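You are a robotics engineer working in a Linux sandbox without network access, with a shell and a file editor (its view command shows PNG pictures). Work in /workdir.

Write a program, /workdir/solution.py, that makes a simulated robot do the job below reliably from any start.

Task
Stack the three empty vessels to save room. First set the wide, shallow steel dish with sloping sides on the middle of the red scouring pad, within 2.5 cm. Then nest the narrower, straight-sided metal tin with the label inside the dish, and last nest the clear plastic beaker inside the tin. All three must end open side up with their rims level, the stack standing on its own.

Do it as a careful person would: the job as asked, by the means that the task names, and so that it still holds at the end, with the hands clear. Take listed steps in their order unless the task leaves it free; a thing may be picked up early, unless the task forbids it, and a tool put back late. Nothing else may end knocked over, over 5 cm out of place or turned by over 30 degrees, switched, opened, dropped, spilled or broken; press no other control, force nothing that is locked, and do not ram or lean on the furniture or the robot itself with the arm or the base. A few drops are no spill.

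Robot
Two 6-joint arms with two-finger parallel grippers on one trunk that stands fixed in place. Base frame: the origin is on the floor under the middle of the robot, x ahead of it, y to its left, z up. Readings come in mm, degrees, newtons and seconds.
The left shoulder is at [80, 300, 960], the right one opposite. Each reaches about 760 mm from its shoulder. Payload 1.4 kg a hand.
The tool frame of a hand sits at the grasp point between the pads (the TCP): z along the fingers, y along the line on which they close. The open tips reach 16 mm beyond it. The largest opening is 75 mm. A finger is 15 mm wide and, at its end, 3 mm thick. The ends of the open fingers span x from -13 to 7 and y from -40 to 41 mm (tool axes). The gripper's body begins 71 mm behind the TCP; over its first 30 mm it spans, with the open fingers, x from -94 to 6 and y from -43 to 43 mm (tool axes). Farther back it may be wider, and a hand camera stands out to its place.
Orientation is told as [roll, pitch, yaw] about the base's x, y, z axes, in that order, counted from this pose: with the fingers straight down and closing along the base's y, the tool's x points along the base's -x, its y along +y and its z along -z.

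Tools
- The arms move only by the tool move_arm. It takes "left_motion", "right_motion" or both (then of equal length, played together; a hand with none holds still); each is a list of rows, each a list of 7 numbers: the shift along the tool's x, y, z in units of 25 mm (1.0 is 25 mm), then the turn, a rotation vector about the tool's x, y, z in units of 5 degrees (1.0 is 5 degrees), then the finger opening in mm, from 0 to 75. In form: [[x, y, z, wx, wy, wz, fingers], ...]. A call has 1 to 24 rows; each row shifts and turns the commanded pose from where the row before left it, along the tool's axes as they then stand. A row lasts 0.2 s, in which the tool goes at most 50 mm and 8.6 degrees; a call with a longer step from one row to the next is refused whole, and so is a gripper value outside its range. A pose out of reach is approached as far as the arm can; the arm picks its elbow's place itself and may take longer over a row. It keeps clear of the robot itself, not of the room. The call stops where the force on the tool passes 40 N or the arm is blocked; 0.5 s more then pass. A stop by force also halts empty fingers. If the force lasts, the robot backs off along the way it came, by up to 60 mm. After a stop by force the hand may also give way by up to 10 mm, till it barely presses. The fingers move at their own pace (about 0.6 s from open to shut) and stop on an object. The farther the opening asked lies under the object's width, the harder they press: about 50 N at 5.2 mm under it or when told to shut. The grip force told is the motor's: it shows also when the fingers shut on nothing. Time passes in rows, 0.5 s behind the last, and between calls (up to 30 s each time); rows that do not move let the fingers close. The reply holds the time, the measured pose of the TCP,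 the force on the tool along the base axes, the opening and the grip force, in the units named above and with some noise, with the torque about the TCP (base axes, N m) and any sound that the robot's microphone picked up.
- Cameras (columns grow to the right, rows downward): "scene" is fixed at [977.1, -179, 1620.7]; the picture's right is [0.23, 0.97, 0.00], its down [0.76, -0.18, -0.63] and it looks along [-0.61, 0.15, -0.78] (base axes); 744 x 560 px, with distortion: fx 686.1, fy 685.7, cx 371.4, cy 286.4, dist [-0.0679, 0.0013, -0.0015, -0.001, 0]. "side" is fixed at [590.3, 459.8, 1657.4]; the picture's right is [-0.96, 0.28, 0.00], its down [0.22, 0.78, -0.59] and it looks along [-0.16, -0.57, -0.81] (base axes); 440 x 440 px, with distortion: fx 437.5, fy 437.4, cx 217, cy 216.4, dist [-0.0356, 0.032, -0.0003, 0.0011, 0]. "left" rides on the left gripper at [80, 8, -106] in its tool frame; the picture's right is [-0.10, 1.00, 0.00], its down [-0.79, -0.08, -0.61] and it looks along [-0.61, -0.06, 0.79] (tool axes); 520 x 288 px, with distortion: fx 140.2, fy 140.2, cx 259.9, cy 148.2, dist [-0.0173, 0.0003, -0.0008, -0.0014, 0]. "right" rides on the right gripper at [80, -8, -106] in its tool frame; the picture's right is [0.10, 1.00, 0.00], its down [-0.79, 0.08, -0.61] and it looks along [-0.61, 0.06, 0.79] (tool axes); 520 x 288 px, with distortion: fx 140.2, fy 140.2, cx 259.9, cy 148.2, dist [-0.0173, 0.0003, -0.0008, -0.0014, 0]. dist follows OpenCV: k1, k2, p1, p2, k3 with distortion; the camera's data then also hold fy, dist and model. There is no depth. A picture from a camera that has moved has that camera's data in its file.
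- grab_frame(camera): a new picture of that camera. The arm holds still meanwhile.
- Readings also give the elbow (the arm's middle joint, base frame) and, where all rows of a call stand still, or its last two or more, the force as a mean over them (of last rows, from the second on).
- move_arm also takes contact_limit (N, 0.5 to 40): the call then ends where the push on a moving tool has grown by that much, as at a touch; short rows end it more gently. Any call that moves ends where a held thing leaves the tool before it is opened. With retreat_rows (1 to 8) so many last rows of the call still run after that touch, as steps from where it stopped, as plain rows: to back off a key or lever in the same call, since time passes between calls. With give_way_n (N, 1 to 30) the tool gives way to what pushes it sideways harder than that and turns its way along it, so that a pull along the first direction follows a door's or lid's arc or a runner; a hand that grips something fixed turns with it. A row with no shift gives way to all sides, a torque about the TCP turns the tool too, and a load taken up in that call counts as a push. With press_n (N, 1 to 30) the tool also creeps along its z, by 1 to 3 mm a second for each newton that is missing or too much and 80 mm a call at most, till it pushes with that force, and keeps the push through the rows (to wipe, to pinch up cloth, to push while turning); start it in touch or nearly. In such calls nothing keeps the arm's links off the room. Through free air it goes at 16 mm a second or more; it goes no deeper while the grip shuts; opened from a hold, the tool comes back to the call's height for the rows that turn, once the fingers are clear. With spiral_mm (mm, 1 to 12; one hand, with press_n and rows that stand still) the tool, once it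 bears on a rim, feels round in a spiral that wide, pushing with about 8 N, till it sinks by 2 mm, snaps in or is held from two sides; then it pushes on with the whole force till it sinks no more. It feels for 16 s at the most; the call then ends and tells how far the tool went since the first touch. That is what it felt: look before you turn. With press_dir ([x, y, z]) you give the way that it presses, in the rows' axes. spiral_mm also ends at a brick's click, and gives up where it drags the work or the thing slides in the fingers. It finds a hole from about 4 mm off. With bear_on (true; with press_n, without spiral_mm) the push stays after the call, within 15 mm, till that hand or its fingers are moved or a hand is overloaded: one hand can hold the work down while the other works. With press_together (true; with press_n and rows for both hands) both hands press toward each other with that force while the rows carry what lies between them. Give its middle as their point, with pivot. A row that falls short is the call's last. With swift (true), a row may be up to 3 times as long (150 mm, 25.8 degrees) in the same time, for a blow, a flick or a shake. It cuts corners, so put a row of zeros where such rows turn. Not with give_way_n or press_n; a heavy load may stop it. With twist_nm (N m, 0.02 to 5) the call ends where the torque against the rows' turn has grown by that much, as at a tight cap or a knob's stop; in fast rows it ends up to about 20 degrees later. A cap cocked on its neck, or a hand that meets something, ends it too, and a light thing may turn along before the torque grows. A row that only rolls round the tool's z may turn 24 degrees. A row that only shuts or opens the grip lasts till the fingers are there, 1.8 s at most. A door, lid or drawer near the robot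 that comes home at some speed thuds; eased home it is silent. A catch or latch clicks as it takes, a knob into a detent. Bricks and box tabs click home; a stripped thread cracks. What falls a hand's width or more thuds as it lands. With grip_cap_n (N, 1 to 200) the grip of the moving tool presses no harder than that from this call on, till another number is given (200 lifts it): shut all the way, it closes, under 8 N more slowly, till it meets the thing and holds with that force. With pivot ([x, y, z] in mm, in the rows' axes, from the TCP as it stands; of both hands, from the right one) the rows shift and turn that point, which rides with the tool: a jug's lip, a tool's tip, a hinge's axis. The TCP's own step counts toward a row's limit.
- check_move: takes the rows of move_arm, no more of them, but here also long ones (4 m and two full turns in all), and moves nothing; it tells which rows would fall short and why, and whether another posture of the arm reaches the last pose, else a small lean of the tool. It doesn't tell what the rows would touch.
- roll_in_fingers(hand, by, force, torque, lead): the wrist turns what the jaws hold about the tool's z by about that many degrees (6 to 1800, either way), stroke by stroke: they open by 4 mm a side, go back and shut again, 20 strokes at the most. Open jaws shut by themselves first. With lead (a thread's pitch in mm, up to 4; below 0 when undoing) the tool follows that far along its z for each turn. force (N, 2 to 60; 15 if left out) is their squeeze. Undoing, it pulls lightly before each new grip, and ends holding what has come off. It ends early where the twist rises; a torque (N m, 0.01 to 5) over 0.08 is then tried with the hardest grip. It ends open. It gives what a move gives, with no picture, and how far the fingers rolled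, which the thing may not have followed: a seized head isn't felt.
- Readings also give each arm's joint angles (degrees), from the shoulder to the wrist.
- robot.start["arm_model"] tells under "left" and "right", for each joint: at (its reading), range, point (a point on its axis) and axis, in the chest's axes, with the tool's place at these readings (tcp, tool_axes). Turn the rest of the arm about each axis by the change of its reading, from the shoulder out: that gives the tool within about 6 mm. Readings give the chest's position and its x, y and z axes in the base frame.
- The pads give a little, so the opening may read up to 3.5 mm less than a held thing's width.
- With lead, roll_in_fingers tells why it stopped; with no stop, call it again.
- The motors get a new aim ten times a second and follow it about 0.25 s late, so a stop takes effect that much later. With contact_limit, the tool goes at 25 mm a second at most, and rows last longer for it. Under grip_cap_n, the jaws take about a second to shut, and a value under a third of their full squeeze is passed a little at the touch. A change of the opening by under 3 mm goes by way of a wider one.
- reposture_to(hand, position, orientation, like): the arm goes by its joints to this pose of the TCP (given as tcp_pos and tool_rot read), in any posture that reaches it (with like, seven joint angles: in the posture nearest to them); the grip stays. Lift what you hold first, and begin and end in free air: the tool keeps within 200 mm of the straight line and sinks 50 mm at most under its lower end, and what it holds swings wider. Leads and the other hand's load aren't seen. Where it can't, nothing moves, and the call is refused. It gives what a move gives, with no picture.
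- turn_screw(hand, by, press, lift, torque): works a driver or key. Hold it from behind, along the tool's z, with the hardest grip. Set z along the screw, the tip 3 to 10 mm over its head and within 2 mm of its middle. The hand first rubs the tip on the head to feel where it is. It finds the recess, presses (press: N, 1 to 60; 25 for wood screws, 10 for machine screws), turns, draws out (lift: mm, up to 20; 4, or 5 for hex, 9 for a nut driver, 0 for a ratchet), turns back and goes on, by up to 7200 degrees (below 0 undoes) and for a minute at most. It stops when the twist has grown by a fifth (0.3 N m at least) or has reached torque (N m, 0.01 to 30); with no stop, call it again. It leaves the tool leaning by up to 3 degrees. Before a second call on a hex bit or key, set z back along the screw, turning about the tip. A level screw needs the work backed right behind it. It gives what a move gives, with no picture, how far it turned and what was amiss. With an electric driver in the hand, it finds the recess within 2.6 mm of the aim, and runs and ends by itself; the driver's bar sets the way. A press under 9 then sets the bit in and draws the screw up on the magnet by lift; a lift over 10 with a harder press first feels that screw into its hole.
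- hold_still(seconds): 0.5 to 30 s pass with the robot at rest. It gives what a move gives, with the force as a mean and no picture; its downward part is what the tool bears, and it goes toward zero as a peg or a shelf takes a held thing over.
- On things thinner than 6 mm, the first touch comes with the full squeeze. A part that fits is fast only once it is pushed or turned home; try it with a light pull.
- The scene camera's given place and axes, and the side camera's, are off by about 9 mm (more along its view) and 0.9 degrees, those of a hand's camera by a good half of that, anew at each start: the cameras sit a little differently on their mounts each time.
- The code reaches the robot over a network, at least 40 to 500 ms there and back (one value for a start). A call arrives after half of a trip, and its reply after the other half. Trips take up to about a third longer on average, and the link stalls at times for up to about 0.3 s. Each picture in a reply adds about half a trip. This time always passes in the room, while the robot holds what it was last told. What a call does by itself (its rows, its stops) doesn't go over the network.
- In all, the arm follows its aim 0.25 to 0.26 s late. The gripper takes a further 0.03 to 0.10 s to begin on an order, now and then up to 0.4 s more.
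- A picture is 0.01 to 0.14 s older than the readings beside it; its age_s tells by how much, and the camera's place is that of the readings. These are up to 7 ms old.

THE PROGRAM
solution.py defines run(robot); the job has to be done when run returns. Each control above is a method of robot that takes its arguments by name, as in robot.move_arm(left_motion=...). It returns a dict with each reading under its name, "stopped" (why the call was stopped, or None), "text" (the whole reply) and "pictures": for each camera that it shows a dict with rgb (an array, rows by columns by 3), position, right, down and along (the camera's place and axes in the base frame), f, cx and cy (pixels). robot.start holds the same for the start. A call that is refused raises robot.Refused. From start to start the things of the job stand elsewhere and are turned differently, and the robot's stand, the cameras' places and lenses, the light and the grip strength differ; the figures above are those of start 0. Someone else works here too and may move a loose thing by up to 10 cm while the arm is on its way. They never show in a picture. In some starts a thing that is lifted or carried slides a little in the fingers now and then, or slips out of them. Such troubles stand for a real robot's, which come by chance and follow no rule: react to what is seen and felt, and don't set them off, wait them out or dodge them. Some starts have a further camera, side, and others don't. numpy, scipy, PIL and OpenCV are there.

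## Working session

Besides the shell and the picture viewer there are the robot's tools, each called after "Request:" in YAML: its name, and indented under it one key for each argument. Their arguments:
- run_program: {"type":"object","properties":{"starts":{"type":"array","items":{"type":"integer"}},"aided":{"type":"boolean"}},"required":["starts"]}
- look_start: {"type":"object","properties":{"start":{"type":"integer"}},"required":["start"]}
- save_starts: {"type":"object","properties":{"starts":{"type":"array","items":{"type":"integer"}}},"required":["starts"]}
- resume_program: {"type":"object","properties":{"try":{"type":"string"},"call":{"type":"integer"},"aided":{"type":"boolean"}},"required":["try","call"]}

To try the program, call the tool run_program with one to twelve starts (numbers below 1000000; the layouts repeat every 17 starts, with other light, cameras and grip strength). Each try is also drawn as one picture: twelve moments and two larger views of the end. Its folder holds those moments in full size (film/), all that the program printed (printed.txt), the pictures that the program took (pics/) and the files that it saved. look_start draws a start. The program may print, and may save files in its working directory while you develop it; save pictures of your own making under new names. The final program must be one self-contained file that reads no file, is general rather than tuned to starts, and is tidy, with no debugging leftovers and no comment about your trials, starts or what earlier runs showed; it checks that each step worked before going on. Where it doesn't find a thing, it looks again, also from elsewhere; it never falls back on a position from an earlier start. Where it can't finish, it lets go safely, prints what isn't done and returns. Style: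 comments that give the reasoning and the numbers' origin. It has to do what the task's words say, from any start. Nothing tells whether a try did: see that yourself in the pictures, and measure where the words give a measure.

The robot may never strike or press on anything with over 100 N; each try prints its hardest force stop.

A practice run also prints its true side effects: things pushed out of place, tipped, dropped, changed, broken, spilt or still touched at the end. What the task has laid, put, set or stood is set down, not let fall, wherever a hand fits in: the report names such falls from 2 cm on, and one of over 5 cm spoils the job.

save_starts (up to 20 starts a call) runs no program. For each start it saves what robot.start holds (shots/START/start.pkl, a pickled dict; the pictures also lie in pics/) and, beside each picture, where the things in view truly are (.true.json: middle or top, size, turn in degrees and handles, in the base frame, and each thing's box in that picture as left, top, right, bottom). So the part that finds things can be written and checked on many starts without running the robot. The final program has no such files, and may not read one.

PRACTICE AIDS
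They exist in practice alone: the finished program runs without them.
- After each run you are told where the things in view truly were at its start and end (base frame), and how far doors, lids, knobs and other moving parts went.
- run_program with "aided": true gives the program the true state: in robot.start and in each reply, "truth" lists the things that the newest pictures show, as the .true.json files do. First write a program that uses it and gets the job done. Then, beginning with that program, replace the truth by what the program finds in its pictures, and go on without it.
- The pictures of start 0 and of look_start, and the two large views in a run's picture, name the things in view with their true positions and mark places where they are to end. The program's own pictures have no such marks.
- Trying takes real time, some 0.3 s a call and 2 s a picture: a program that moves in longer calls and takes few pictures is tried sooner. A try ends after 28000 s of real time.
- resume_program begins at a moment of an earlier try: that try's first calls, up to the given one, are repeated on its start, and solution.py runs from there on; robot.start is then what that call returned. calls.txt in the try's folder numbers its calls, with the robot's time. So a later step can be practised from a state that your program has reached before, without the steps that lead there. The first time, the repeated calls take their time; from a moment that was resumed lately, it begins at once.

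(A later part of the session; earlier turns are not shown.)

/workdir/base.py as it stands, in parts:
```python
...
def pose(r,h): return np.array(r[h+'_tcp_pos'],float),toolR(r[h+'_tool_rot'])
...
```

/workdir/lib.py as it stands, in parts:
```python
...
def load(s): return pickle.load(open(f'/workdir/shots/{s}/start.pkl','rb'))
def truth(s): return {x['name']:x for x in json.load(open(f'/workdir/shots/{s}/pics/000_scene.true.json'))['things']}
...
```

View /workdir/pics/h.png

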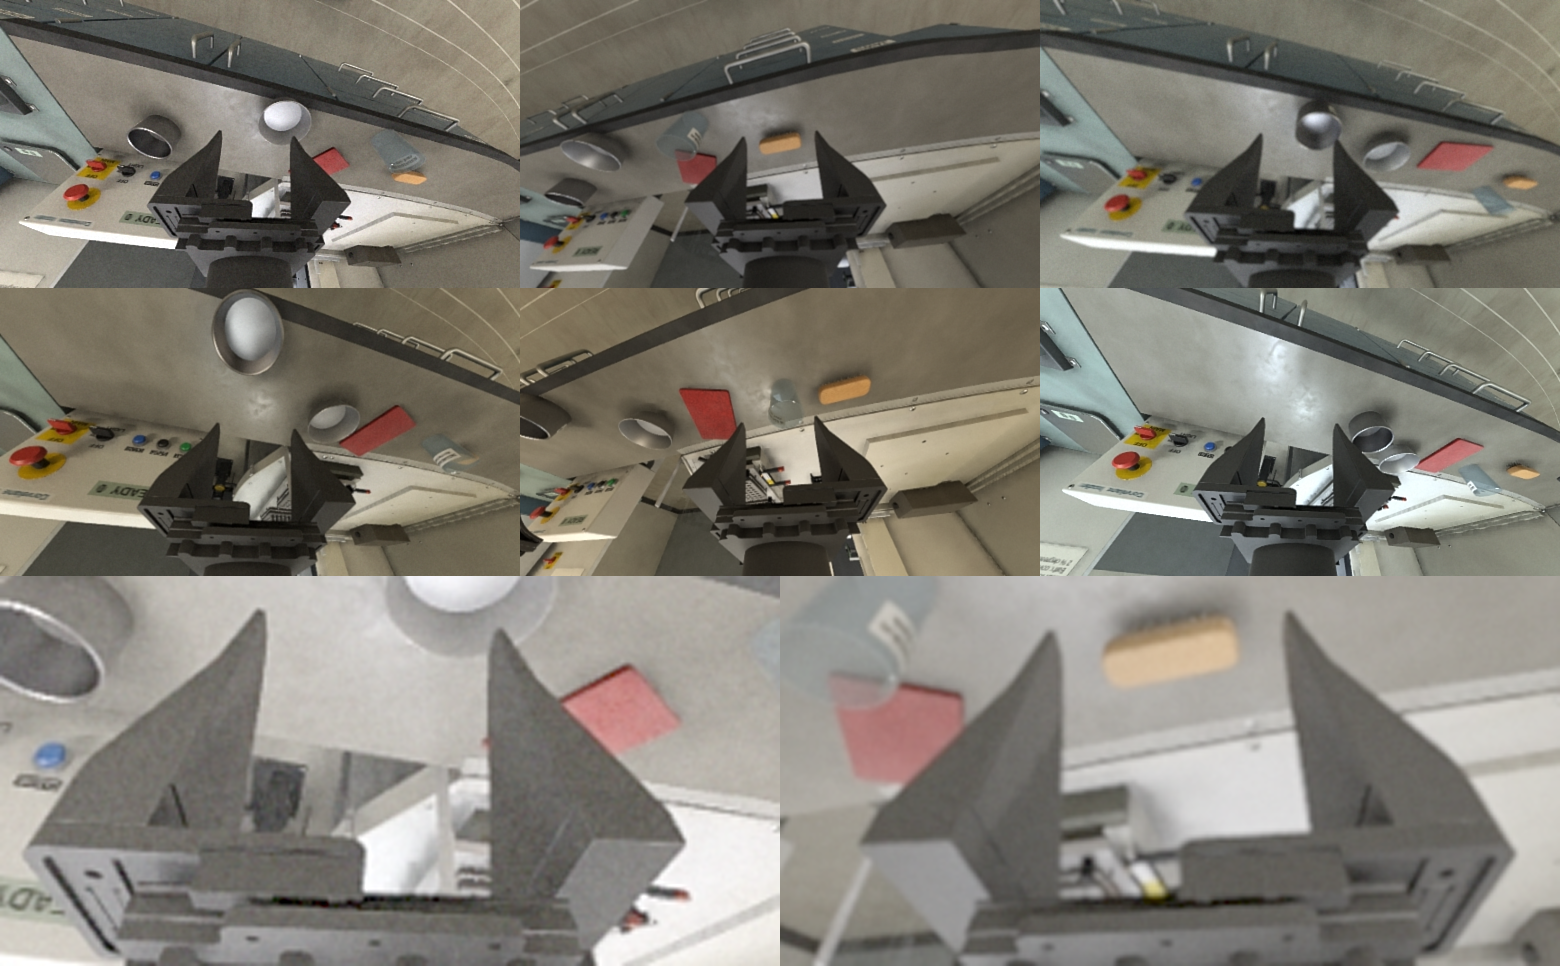

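```bash
cd /workdir && ls && cat lib.py base.py kin.py && cat src/vis0.py
```

```text
base.py
exp1.py
exp2.py
exp3.py
kin.py
lib.py
pics
runs
shots
solution.py
src
start0
summ.py
t_cal.py
t_scan.py
import pickle,json,numpy as np,cv2
def load(s): return pickle.load(open(f'/workdir/shots/{s}/start.pkl','rb'))
def truth(s): return {x['name']:x for x in json.load(open(f'/workdir/shots/{s}/pics/000_scene.true.json'))['things']}
def project(p,P):
    R=np.array([p['right'],p['down'],p['along']]); Q=(np.asarray(P,float)-p['position'])@R.T
    x=Q[...,0]/Q[...,2];y=Q[...,1]/Q[...,2];k1,k2,p1,p2,k3=p['dist'];r=x*x+y*y;g=1+r*(k1+r*(k2+r*k3))
    return np.stack([p['f']*(x*g+2*p1*x*y+p2*(r+2*x*x))+p['cx'],p['fy']*(y*g+p1*(r+2*y*y)+2*p2*x*y)+p['cy']],-1)
def ray(p,uv):
    K=np.array([[p['f'],0,p['cx']],[0,p['fy'],p['cy']],[0,0,1]])
    xy=cv2.undistortPoints(np.array(uv,float).reshape(-1,1,2),K,np.array(p['dist'],float)).reshape(-1,2)
    d=np.c_[xy,np.ones(len(xy))]@np.array([p['right'],p['down'],p['along']]);return d/np.linalg.norm(d,axis=1,keepdims=True)
def ortho(p,z=800,x0=300,x1=900,y0=-750,y1=650,res=1):
    X,Y=np.meshgrid(np.arange(x1,x0,-res),np.arange(y1,y0,-res),indexing='ij')
    uv=project(p,np.stack([X,Y,X*0+z],-1)).astype(np.float32)
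    return cv2.remap(p['rgb'],uv[...,0],uv[...,1],cv2.INTER_CUBIC)
import numpy as np, pickle, cv2
from scipy.spatial.transform import Rotation as Rot
R0=np.diag([-1.,1,-1])
def toolR(rpy): return Rot.from_euler('xyz',rpy,degrees=True).as_matrix()@R0
def pose(r,h): return np.array(r[h+'_tcp_pos'],float),toolR(r[h+'_tool_rot'])
BASE={'left':np.array([60.,300]),'right':np.array([60.,-300])}
def az(h,p): d=np.array(p[:2])-BASE[h]; return np.degrees(np.arctan2(d[1],d[0]))
class Dev:
    def __init__(s,robot):
        s.r=robot;s.last=robot.start;s.grip={'left':75,'right':75};s.log=[]
    def rec(s,tag,r):
        s.log.append((tag,r))
        return r
    def save(s): pickle.dump(s.log,open('log.pkl','wb'))
    def go(s,h,p,R,grip=None,step=30,tag='',still=1,**kw):
        p0,Ra=pose(s.last,h)
        if grip is not None: s.grip[h]=grip
        rv=Rot.from_matrix(Ra.T@R).as_rotvec()
        n=int(max(1,np.ceil(np.linalg.norm(p-p0)/step),np.ceil(np.degrees(np.linalg.norm(rv))/6)))
        rows=[];Rk=Ra
        for k in range(n):
            rows.append([*(Rk.T@(p-p0)/n/25),*(np.degrees(rv)/n/5),s.grip[h]]);Rk=Rk@Rot.from_rotvec(rv/n).as_matrix()
        rows+=[[0]*6+[s.grip[h]]]*still
        rows=[[float(x) for x in r] for r in rows]
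        for i in range(0,len(rows),24):
            s.last=s.r.move_arm(**{h+'_motion':rows[i:i+24]},**kw)
        q,Rq=pose(s.last,h)
        print(tag,h,'t',s.last['time_s'],'err',(q-p).round(1),np.degrees(Rot.from_matrix(Rq@R.T).as_rotvec()).round(1),'F',s.last[h+'_contact_force'],'g',s.last[h+'_gripper_width'],s.last[h+'_gripper_force'],s.last['stopped'],list(s.last.get('pictures',{})))
        s.rec(tag,s.last)
        return s.last
    def look(s,c,tag=''):
        r=s.r.grab_frame(camera=c);s.rec(tag+':'+c,r);return r
def tr(r): return {x['name']:x for x in (r['truth']['things'] if isinstance(r['truth'],dict) else r['truth'])}
import numpy as np
from scipy.spatial.transform import Rotation as Rot
def fk(m,q):
    R=np.eye(3);t=np.zeros(3);ax=[];pt=[]
    for j in range(7):
        a=np.array(m['axis'][j]);p=np.array(m['point'][j])
        ax.append(R@a);pt.append(R@p+t)
        if j==2: continue
        Rj=Rot.from_rotvec(a/np.linalg.norm(a)*np.radians(q[j]-m['at'][j])).as_matrix()
        t=t+R@(p-Rj@p);R=R@Rj
    p=R@m['tcp']+t;ax=np.array(ax);J=np.r_[np.cross(ax,p-np.array(pt)).T,ax.T]
    return p+[0,0,960],R@np.array(m['tool_axes']).T,J
def ik(m,p,R,q):
    q=np.array(q,float)
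    for k in range(30):
        a,A,J=fk(m,q);e=np.r_[p-a,Rot.from_matrix(R@A.T).as_rotvec()]
        W=np.diag([1,1,1,200,200,200.]);q+=np.clip(np.degrees(np.linalg.lstsq(W@J,W@e,rcond=1e-4)[0]),-10,10)
    return q
from dataclasses import dataclass, replace
import cv2
import numpy as np
from scipy.spatial.transform import Rotation

UP = np.array([0.0, 0.0, 1.0])
COUNTER = 800.0

def unit(v):
    return v / (np.linalg.norm(v, axis=-1, keepdims=True) + 1e-12)

def turn(rotvec):
    return Rotation.from_rotvec(rotvec).as_matrix()

@dataclass(frozen=True)
class Shape:
    name: str
    top: float
    foot: float
    height: float
    wall: float
    floor: float

DISH = Shape("dish", 51.0, 41.0, 40.5, 1.6, 39.0)
TIN = Shape("tin", 44.0, 43.0, 55.0, 3.0, 40.0)
BEAKER = Shape("beaker", 30.0, 26.5, 85.0, 1.2, 25.0)

class View:
    def __init__(self, picture):
        self.position = np.array(picture["position"], float)
        self.axes = np.array([picture[k] for k in ("right", "down", "along")], float)
        self.focal = np.array([picture["f"], picture.get("fy", picture["f"])])
        self.middle = np.array([picture["cx"], picture["cy"]])
        self.dist = np.array(picture.get("dist", np.zeros(5)), float)
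        self.rgb=picture["rgb"]
        rgb = np.log(picture["rgb"].astype(np.float32) + 20)
        r, g, b = cv2.split(rgb)
        self.colour = cv2.merge([cv2.GaussianBlur((r + g + b) / 3, (0, 0), 0.6),
                                 cv2.GaussianBlur(1.5 * ((g + b) / 2 - r), (0, 0), 1.0)])
        gx = cv2.Sobel(self.colour, cv2.CV_32F, 1, 0, scale=1 / 8)
        gy = cv2.Sobel(self.colour, cv2.CV_32F, 0, 1, scale=1 / 8)
        xx, yy, xy = (cv2.GaussianBlur((a * b).sum(2), (0, 0), 0.8) for a, b in ((gx, gx), (gy, gy), (gx, gy)))
        self.noise = float(np.sqrt(np.percentile(xx + yy, 25)))
        total = xx + yy + (EPS * self.noise) ** 2
        self.grain = cv2.merge([(xx - yy) / total, 2 * xy / total])
        self.tensor = cv2.merge([xx,yy,xy])
        self.size = np.array(rgb.shape[1::-1])

    def project(self, points):
        q = (points - self.position) @ self.axes.T
        depth = np.maximum(q[..., 2], 1.0)
        x, y = np.clip(q[..., 0] / depth, -3, 3), np.clip(q[..., 1] / depth, -3, 3)
        k1, k2, p1, p2, k3 = self.dist
        r = np.minimum(x * x + y * y,6)
        gain = 1 + r * (k1 + r * (k2 + r * k3))
        return np.stack([x * gain + 2 * p1 * x * y + p2 * (r + 2 * x * x),
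                         y * gain + 2 * p2 * x * y + p1 * (r + 2 * y * y)], -1) * self.focal + self.middle

    def inside(self, px):
        return ((px > 2) & (px < self.size - 3)).all(-1)

    def sample(self, image, px):
        flat = px.reshape(-1, px.shape[-2], 2).astype(np.float32)
        out=[cv2.remap(image, flat[i:i+30000], None, cv2.INTER_LINEAR, borderMode=cv2.BORDER_REPLICATE) for i in range(0,len(flat),30000)]
        return np.concatenate(out).reshape(*px.shape[:-1], -1)
EPS=2.5
def outline(shape, rim, axis, eye, n=1):
    """points, tangents, visible, part"""
    rim = np.asarray(rim)[..., None, :]
    to_eye = eye - rim
    high = (to_eye @ axis)[..., None]
    flat = to_eye - high * axis
    near = unit(flat); side = np.cross(axis, near)
    slope = (shape.top - shape.foot) / shape.height
    far = np.linalg.norm(flat, axis=-1, keepdims=True)
    half = np.arccos(np.clip((shape.top + slope * high) / far, -1, 1))
    def ring(angle, radius, depth):
        c, s = np.cos(angle), np.sin(angle)
        return rim + radius * (c * near + s * side) - depth * axis, c * side - s * near
    def spread(count):
        return ((np.arange(count) + 0.5) / count * 2 - 1)[:, None]
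    parts = []
    a = np.pi * spread(32 * n)
    p, t = ring(a, shape.top - shape.wall / 2, 0.5)
    parts.append((p, t, (high > 0) | (np.abs(a) < half)))
    p, t = ring(half * spread(14 * n), shape.foot, shape.height - 1)
    parts.append((p, t, (half > 0.3) & (a[:14 * n] < 9)))
    for sign in (-1, 1):
        depth = shape.height * (0.5 + 0.45 * spread(6 * n))
        p, t = ring(sign * half, shape.top - slope * depth, depth)
        parts.append((p, np.broadcast_to(unit(p[..., -1:, :] - p[..., :1, :]), p.shape), (half > 0.3) & (depth > 0)))
    depth = shape.height - 2
    p, t = ring(np.pi * spread(16 * n), shape.floor, depth)
    mouth = p + (eye - p) * depth / np.maximum(high + depth, 1)
    parts.append((p, t, (high > 0) & (np.linalg.norm(mouth - rim, axis=-1, keepdims=True) < shape.top - shape.wall - 3)))
    kind=np.concatenate([np.full(x[0].shape[-2],i) for i,x in enumerate(parts)])
    p, t, v = (np.concatenate(x, -2) for x in zip(*parts))
    return p, t, v[..., 0], kind

def contour(view, points, tangents):
    px = view.project(points)
    along = view.project(points + tangents) - px
    return px, unit(along)[..., ::-1] * [1, -1], np.linalg.norm(along,axis=-1)

def agreement(view, px, normal):
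    g = view.sample(view.grain, px)
    return g[..., 0] * (normal[..., 0] ** 2 - normal[..., 1] ** 2) + g[..., 1] * 2 * normal[..., 0] * normal[..., 1]

def scan(view, shape, xs, ys, z=COUNTER):
    X, Y = np.meshgrid(xs, ys, indexing="ij")
    rim = np.stack([X, Y, np.full_like(X, z + shape.height)], -1).reshape(-1, 3)
    p, t, v, kind = outline(shape, rim, UP, view.position)
    px, normal, _ = contour(view, p, t)
    w = v & view.inside(px)
    a=agreement(view, px, normal)*w
    return (a.sum(-1) / v.sum(-1)).reshape(X.shape)

def edges(view, px, normal, reach):
    steps = np.arange(-np.ceil(2*reach+2), np.ceil(2*reach+2) + 0.1, 0.5)
    at = px[:, None] + steps[:, None] * normal[:, None]
    nx, ny = normal[:, :1], normal[:, 1:]
    slide = normal[:, None, ::-1] * [1, -1]
    j = sum(view.sample(view.tensor, at + k * slide) for k in (-1, 0, 1)) / 3
    across = j[..., 0] * nx * nx + j[..., 1] * ny * ny + 2 * j[..., 2] * nx * ny
    along = j[..., 0] + j[..., 1] - across
    across = cv2.GaussianBlur(across,(5,1),1.0)
    quality = np.clip((across - along) / (across + along + (EPS * view.noise) ** 2), 0, 1)
    peak = np.zeros_like(across, bool)
    peak[:, 1:-1] = (across[:, 1:-1] >= across[:, :-2]) & (across[:, 1:-1] > across[:, 2:])
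    merit = peak * quality * np.exp(-0.5 * (steps / reach) ** 2)
    best = np.clip(merit.argmax(1), 1, len(steps) - 2)
    row = np.arange(len(px))
    a, b, c = (across[row, best + k] for k in (-1, 0, 1))
    shift = np.clip(0.5 * (a - c) / np.minimum(a - 2 * b + c, -1e-12), -1, 1)
    return steps[best] + 0.5 * shift, (peak * quality)[row, best]

def fit(view, shape, rim, axis, spread=(20, 20, 5), lean=3.0, reaches=(3, 3, 2, 2, 1.5, 1, 1, 1), hide=None, full=False):
    rim0, axis0 = np.array(rim, float), np.array(axis, float)
    prior = 1 / np.array([*spread, *np.radians([lean, lean])]) ** 2
    x = np.zeros(5)
    for reach in reaches:
        rim, axis = rim0 + x[:3], turn([*x[3:], 0]) @ axis0
        p, t, v, kind = outline(shape, rim, axis, view.position, 2)
        px, normal, length = contour(view, p, t)
        w = v & view.inside(px)
        if hide: w &= ~hide(p)
        off, quality = edges(view, px, normal, reach)
        pull = np.stack([((view.project(p + 0.1 * e) - px) * normal).sum(1) * 10 for e in np.eye(3)], 1)
        J = np.c_[pull, np.cross(p - rim, pull)[:, :2]]
        step = np.zeros(5)
        for _ in range(3):
            miss = off - J @ step
            weight = w * quality / (1 + (miss / (0.6*reach)) ** 2) ** 2
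            H = J.T @ (weight[:, None] * J) + np.diag(prior)
            step = np.linalg.solve(H, J.T @ (weight * off) - prior * x)
        x += step
    rim, axis = rim0 + x[:3], turn([*x[3:], 0]) @ axis0
    score = (w * quality * np.exp(-0.5 * (miss / 0.8) ** 2)).sum() / max(w.sum(),0.6*v.sum())
    if full: return rim,axis,score,dict(J=J,miss=miss,weight=weight,prior=prior,px=px,normal=normal,w=w,kind=kind,H=H,x=x)
    return rim, axis, score
```

```bash
cd /workdir && cat exp3.py && cat t_scan.py && ls runs && ls runs/005_start1 runs/005_start1/pics
```

```text
def run(robot):
    d=Dev(robot);d.rec('start',robot.start)
    try:
        for h,sg in(('right',-1),('left',1)):
            p0,Rs=pose(d.last,h)
            d.go(h,np.array([p0[0]-20,p0[1],965]),toolR([0,-10,0]),tag='up',still=0)
            d.go(h,np.array([500.,sg*250,965]),toolR([0,-5,-sg*7]),tag='survey',still=0);d.look(h,'survey')
    finally: d.save()
import sys,os,time;sys.path.insert(0,'src')
from vis0 import *
from lib import load,truth
NM={'dish':'weighing dish','tin':'scrap tin','beaker':'degreaser beaker'}
xs=np.arange(390,790,4.);ys=np.arange(-620,620,4.)
for s in sorted(int(x) for x in os.listdir('shots'))[:24]:
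    d=load(s);T=truth(s);line='%5d'%s
    for cam in('scene','side'):
        v=View(d['pictures'][cam]);t0=time.time();line+=' | n%.4f'%v.noise
        for sh in(DISH,TIN,BEAKER):
            S=scan(v,sh,xs,ys);c=T[NM[sh.name]]['centre']
            D=np.hypot(xs[:,None]-c[0],ys[None]-c[1])
            a=np.where(D<45,S,-1);i=np.unravel_index(a.argmax(),a.shape)
            line+=' %.2f/%.2f%s(%2.0f)'%(a.max(),S[D>=45].max(),'!' if a.max()<S[D>=45].max() else ' ',D[i])
    print(line,'%.1f'%(time.time()-t0),flush=True)
003_start0
004_start0
004_start7
005_start1
005_start10
005_start2
005_start3
005_start4
005_start5
005_start6
005_start8
runs/005_start1:
calls.txt
film
film.png
log.pkl
pics
printed.txt
solution.py

runs/005_start1/pics:
000_left.json
000_left.png
000_right.json
000_right.png
000_scene.json
000_scene.png
000_side.json
000_side.png
003_right.json
003_right.png
007_left.json
007_left.png
```

```bash
cd /workdir && cat > t_view.py <<'EOF'
import pickle,sys,cv2,numpy as np
def logs(run): return pickle.load(open(f'/workdir/runs/{run}/log.pkl','rb'))
if __name__=='__main__':
    ims=[]
    for tag,r in logs('003_start0'):
        if ':' in tag:
            for c,p in r['pictures'].items():
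                print(tag,c,p['rgb'].shape)
                if c in('left','right'):
                    im=p['rgb'].copy();cv2.putText(im,tag,(5,15),0,0.5,(255,255,0),1);ims.append(im)
    while len(ims)%3: ims.append(ims[0]*0)
    cv2.imwrite('pics/m1.png',np.vstack([np.hstack(ims[i:i+3]) for i in range(0,len(ims),3)])[...,::-1])
EOF
python t_view.py; cat start0/pics/000_right.json; python -c "
import lib,json
d=lib.load(0);print(d.keys());print(d['arm_model']['right']);print(json.dumps(lib.truth(0)))"
```

```text
hover:right right (288, 520, 3)
hover2:right right (288, 520, 3)
hover3:right right (288, 520, 3)
pre:right right (288, 520, 3)
down:right right (288, 520, 3)
down:scene scene (560, 744, 3)
shut:right right (288, 520, 3)
shut:scene scene (560, 744, 3)
lift:right right (288, 520, 3)
lift:scene scene (560, 744, 3)
over:right right (288, 520, 3)
over2:right right (288, 520, 3)
over2:scene scene (560, 744, 3)
over3:right right (288, 520, 3)
over3:scene scene (560, 744, 3)
lower:scene scene (560, 744, 3)
low:right right (288, 520, 3)
open:scene scene (560, 744, 3)
out2:right right (288, 520, 3)
out2:scene scene (560, 744, 3)
hover:right right (288, 520, 3)
hover2:right right (288, 520, 3)
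hover3:right right (288, 520, 3)
pre:right right (288, 520, 3)
down:right right (288, 520, 3)
down:scene scene (560, 744, 3)
shut:right right (288, 520, 3)
shut:scene scene (560, 744, 3)
lift:right right (288, 520, 3)
lift:scene scene (560, 744, 3)
:scene scene (560, 744, 3)
over:right right (288, 520, 3)
over2:right right (288, 520, 3)
over2:scene scene (560, 744, 3)
over3:right right (288, 520, 3)
over3:scene scene (560, 744, 3)
lower:scene scene (560, 744, 3)
low:right right (288, 520, 3)
open:scene scene (560, 744, 3)
out2:right right (288, 520, 3)
out2:scene scene (560, 744, 3)
{"position": [317.3, -311.5, 990.0], "right": [-0.0971, 0.9952, -0.0066], "down": [0.7806, 0.0803, 0.6198], "along": [0.6174, 0.055, -0.7847], "f": 140.2, "cx": 259.9, "cy": 148.2, "fy": 140.2, "dist": [-0.0173, 0.0003, -0.0008, -0.0014, 0], "model": "radial", "age_s": 0.049}dict_keys(['stopped', 'text', 'time_s', 'left_tcp_pos', 'left_tool_rot', 'left_contact_force', 'left_wrist_torque', 'left_gripper_width', 'left_gripper_force', 'left_joint angles', 'left_elbow', 'right_tcp_pos', 'right_tool_rot', 'right_contact_force', 'right_wrist_torque', 'right_gripper_width', 'right_gripper_force', 'right_joint angles', 'right_elbow', 'chest position', 'chest axes', 'pictures', 'arm_model'])
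{'at': [-0.27, 26.73, 0.0, 93.26, 59.46, 90.33, -0.25], 'range': [[-148.0, 173.0], [-88.0, 118.0], [0.0, 0.0], [2.0, 175.0], [-88.0, 88.0], [2.0, 178.0], [-118.0, 118.0]], 'point': [[60.0, -300.0, -40.9], [80.0, -300.1, 0.0], [80.0, -300.1, 0.0], [198.8, -300.6, 235.8], [440.9, -301.7, 165.2], [481.1, -302.0, 91.6], [442.0, -302.0, 56.0]], 'axis': [[0.0, 0.0, 1.0], [0.0046, 1.0, 0.0], [0.0, 0.0, 0.0], [0.0046, 1.0, 0.0], [0.0046, 1.0, 0.0], [-0.9999, 0.0046, -0.0095], [0.0094, -0.0058, -0.9999]], 'slides': [False, False, False, False, False, False, False], 'tcp': [399.2, -302.7, -75.5], 'tool_axes': [[-1.0, 0.0002, -0.0094], [0.0003, 1.0, -0.0058], [0.0094, -0.0058, -0.9999]]}
{"weighing dish": {"name": "weighing dish", "centre": [501.0, -82.0, 820.0], "size": [104.0, 101.0, 41.0], "yaw": 2.0, "tilt": 0, "foot_top_z": [800.0, 841.0], "box": [317, 325, 395, 399]}, "scouring pad": {"name": "scouring pad", "centre": [564.0, 78.0, 805.0], "size": [150.0, 100.0, 9.0], "yaw": -170.0, "tilt": 0, "foot_top_z": [800.0, 809.0], "box": [425, 332, 539, 446]}, "scrap tin": {"name": "scrap tin", "centre": [558.0, -290.0, 828.0], "size": [90.0, 88.0, 55.0], "yaw": -41.0, "tilt": 0, "foot_top_z": [800.0, 855.0], "box": [166, 388, 243, 470]}, "degreaser beaker": {"name": "degreaser beaker", "centre": [570.0, 225.0, 843.0], "size": [62.0, 60.0, 85.0], "yaw": -91.0, "tilt": 0, "foot_top_z": [800.0, 885.0], "box": [561, 317, 619, 387]}, "nail brush": {"name": "nail brush", "centre": [639.0, 370.0, 817.0], "size": [95.0, 36.0, 34.0], "yaw": -90.0, "tilt": 0, "foot_top_z": [800.0, 834.0], "box": [665, 363, 737, 402]}, "jaws drawer": {"name": "jaws drawer", "centre": [652.0, 235.0, 687.0], "handles": [[418.0, 235.0, 719.0]], "moves": "slides", "axis": [-1.0, 0.0, 0.0], "now": 0.0, "shut_open":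 [0.0, 420.0]}, "green start button": {"name": "green start button", "centre": [736.0, -385.0, 850.0], "handles": [[730.0, -385.0, 850.0]], "moves": "slides", "axis": [1.0, 0.0, 0.0], "now": -0.0, "shut_open": [0.0, 4.0]}, "black stop button": {"name": "black stop button", "centre": [736.0, -435.0, 850.0], "handles": [[730.0, -435.0, 850.0]], "moves": "slides", "axis": [1.0, 0.0, 0.0], "now": -0.0, "shut_open": [0.0, 4.0]}, "blue count clear button": {"name": "blue count clear button", "centre": [736.0, -485.0, 850.0], "handles": [[730.0, -485.0, 850.0]], "moves": "slides", "axis": [1.0, 0.0, 0.0], "now": -0.0, "shut_open": [0.0, 4.0]}, "cell light switch": {"name": "cell light switch", "centre": [732.0, -556.0, 852.0], "handles": [[725.0, -555.0, 852.0]], "moves": "turns", "axis": [1.0, 0.0, 0.0], "pivot": [744.0, -555.0, 852.0], "now": 90.0, "shut_open": [0.0, 90.0]}, "collets drawer": {"name": "collets drawer", "centre": [652.0, 235.0, 557.0], "handles": [[418.0, 235.0, 589.0]], "moves": "slides", "axis": [-1.0, 0.0, 0.0], "now": 0.0, "shut_open": [0.0, 420.0]}, "console emergency stop": {"name": "console emergency stop", "centre": [719.0, -600.0, 935.0], "handles": [[714.0, -600.0, 935.0]], "moves": "slides", "axis": [1.0, 0.0, 0.0], "now": 0.0, "shut_open": [0.0, 8.0]}}
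```

View /workdir/pics/m1.png

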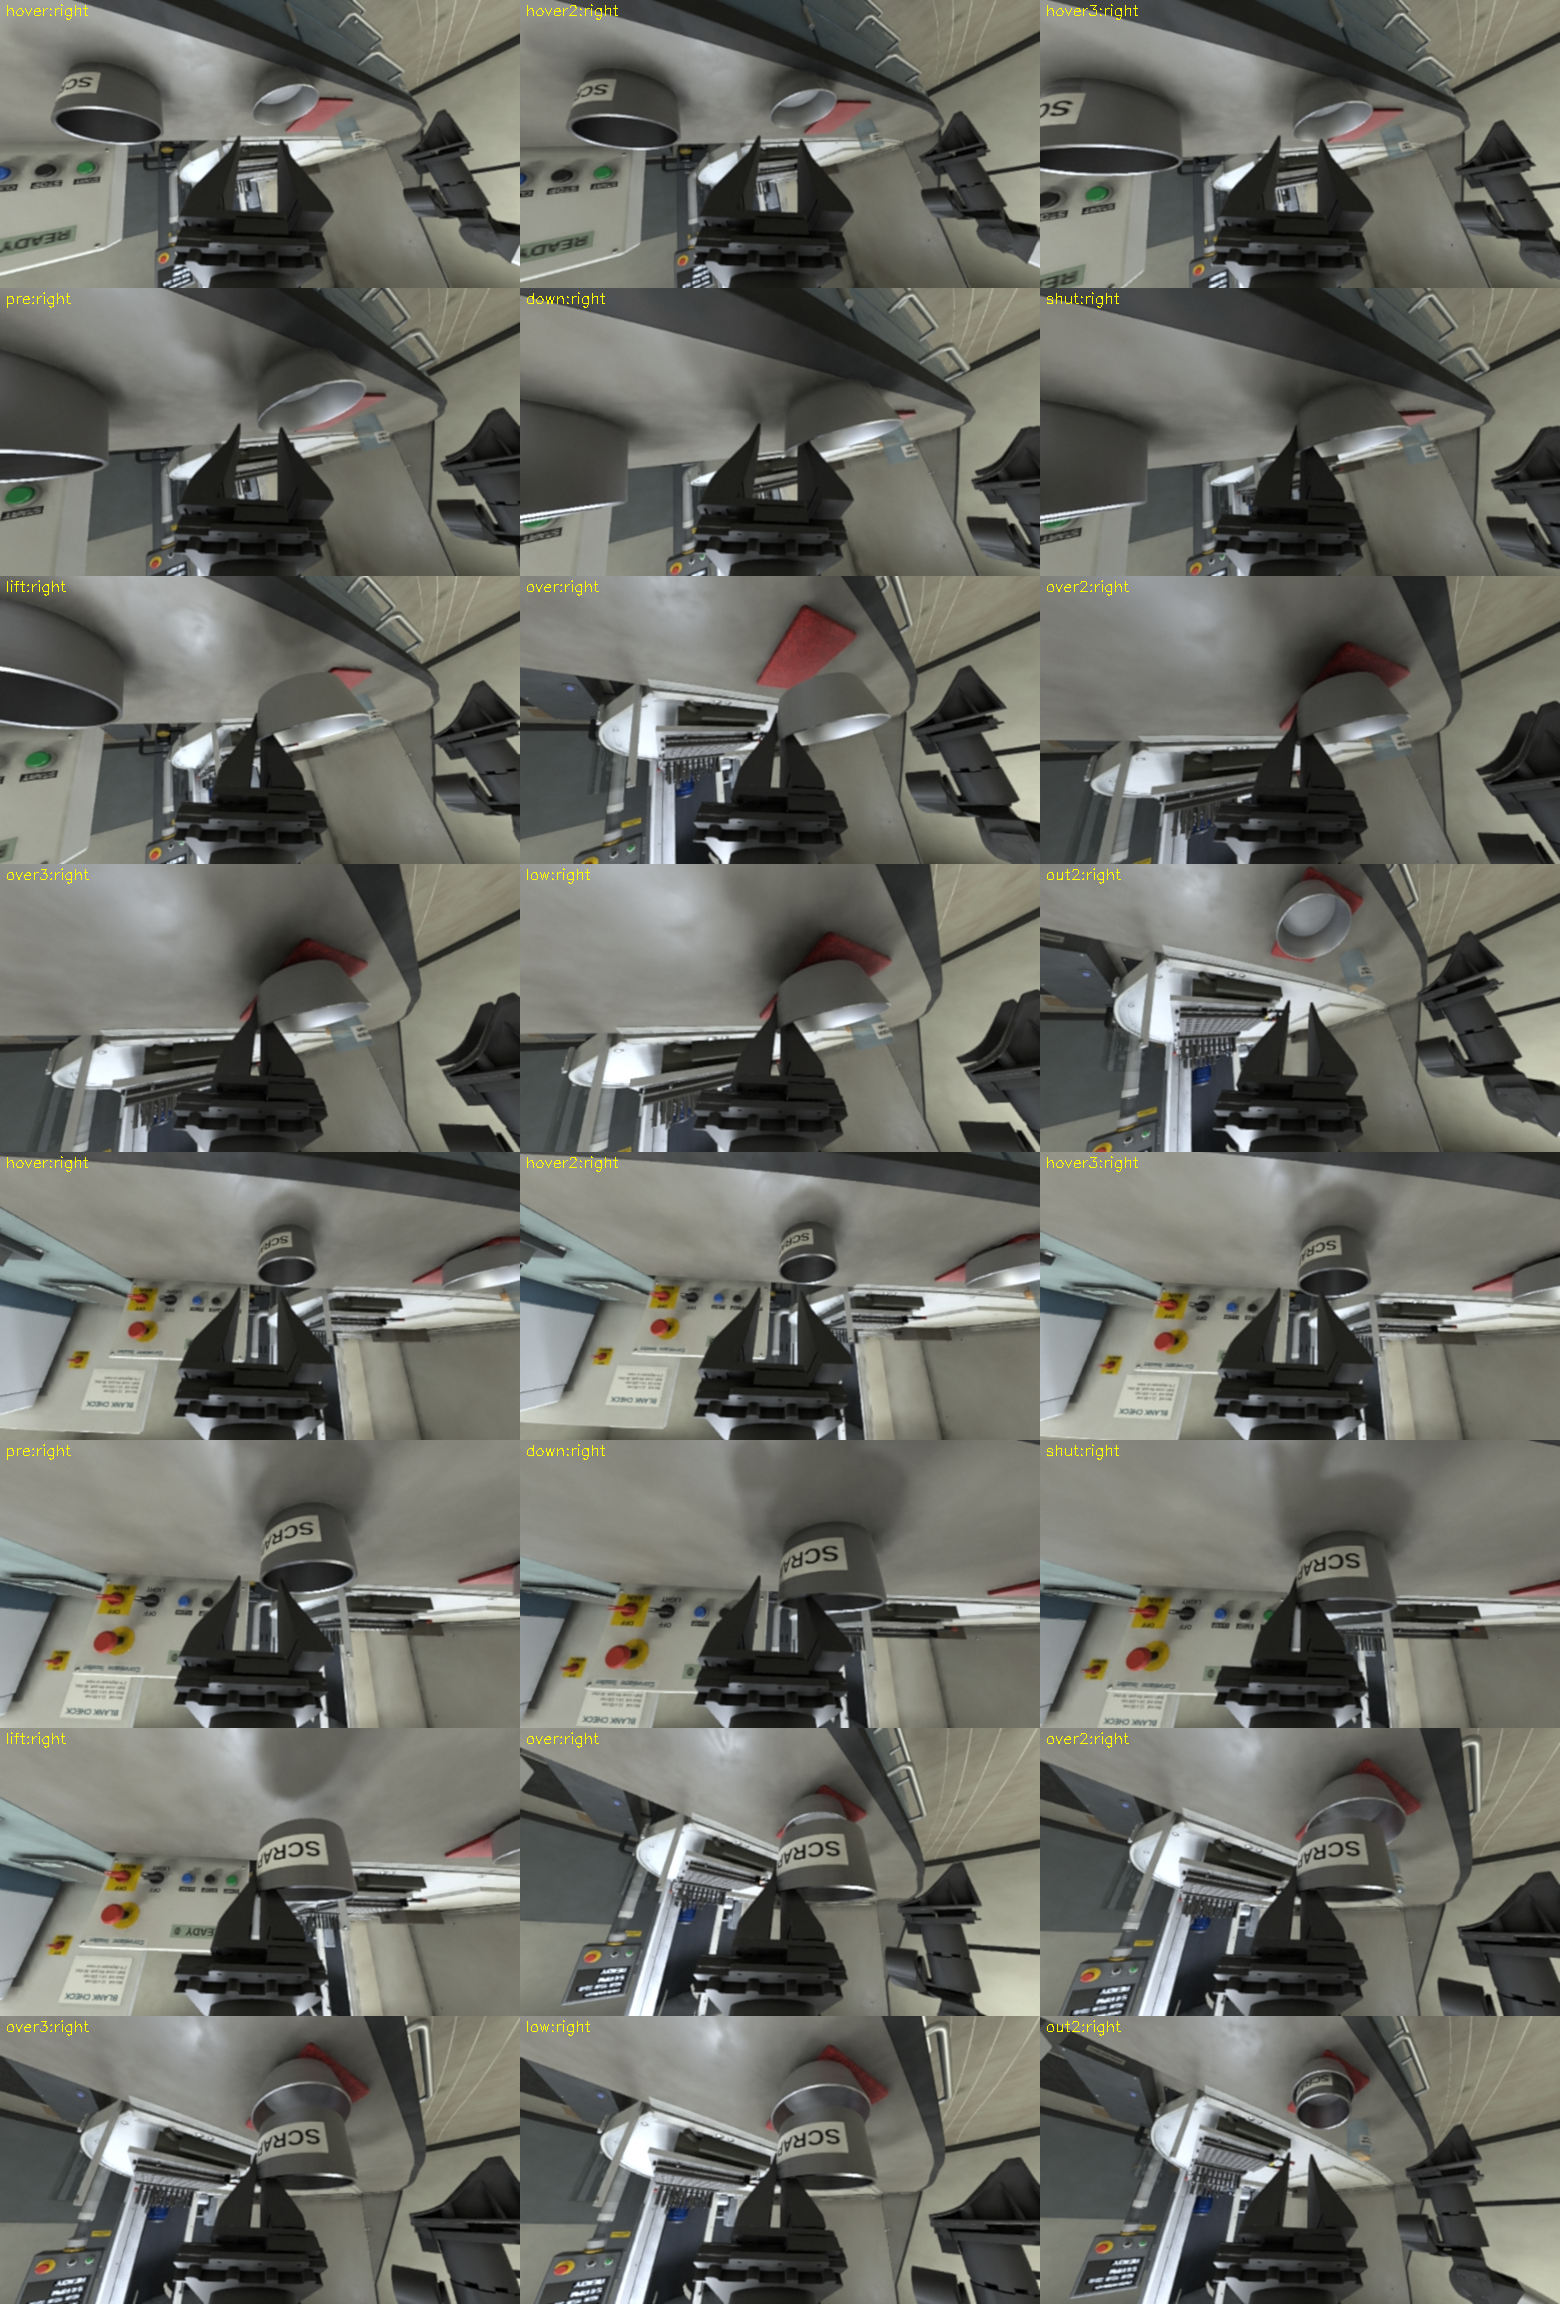

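View /workdir/start0/pics/000_scene.png

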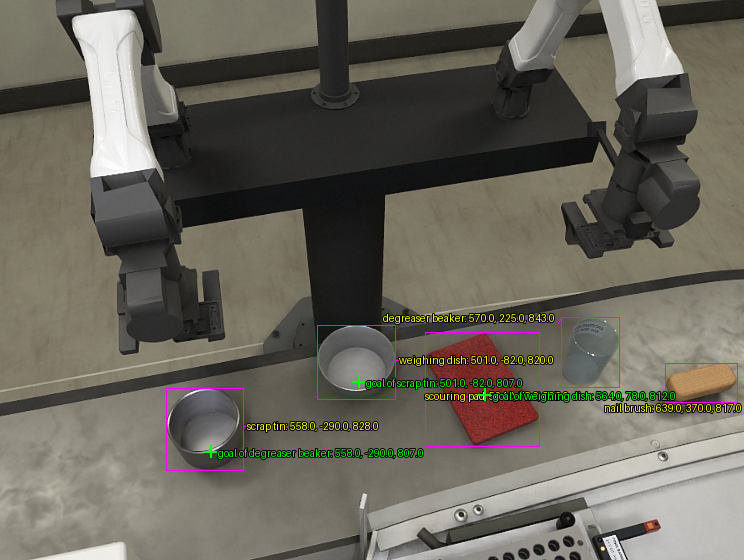

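```bash
cd /workdir && cat > t_f1.py <<'EOF'
from t_view import *
import sys;sys.path.insert(0,'src')
from base import *
from lib import *
ims=[]
for s in (1,2,3):
  L=logs(f'005_start{s}')
  row=[]
  for i,(tag,r) in enumerate(L):
    if tag.startswith('survey:'):
        h=tag.split(':')[1];p=r['pictures'][h];last=L[i-1][1]
        P,R=pose(last,h)
        print(s,h,(R.T@(p['position']-P)).round(1),(np.array([p['right'],p['down'],p['along']])@R).round(3).tolist(),p['f'],p['cx'],p['cy'],last[h+'_gripper_width'])
        im=cv2.resize(p['rgb'][110:288,140:380],None,fx=3,fy=3,interpolation=cv2.INTER_CUBIC)
        im=(255*(im/255.)**0.6).astype(np.uint8)
        row.append(im)
  ims.append(np.hstack(row))
cv2.imwrite('pics/m1.png',np.vstack(ims)[...,::-1])
EOF
python t_f1.py
```

```text
1 right [  80.4   -6.3 -106.6] [[0.099, 0.995, 0.001], [-0.787, 0.079, -0.613], [-0.61, 0.059, 0.79]] 140.2 259.9 148.2 74.9
1 left [  79.     7.1 -106.4] [[-0.098, 0.995, -0.001], [-0.784, -0.077, -0.616], [-0.613, -0.059, 0.788]] 140.2 259.9 148.2 74.9
2 right [  77.6   -6.7 -105.9] [[0.099, 0.995, 0.002], [-0.768, 0.077, -0.636], [-0.633, 0.061, 0.772]] 140.2 259.9 148.2 75.0
2 left [  78.3    7.  -106.8] [[-0.096, 0.995, -0.002], [-0.782, -0.077, -0.618], [-0.615, -0.058, 0.786]] 140.2 259.9 148.2 75.0
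3 right [  78.    -8.1 -105.9] [[0.098, 0.995, -0.0], [-0.786, 0.077, -0.614], [-0.611, 0.061, 0.789]] 140.2 259.9 148.2 74.9
3 left [  80.     8.2 -106.4] [[-0.096, 0.995, -0.002], [-0.786, -0.077, -0.613], [-0.611, -0.058, 0.79]] 140.2 259.9 148.2 74.9
```

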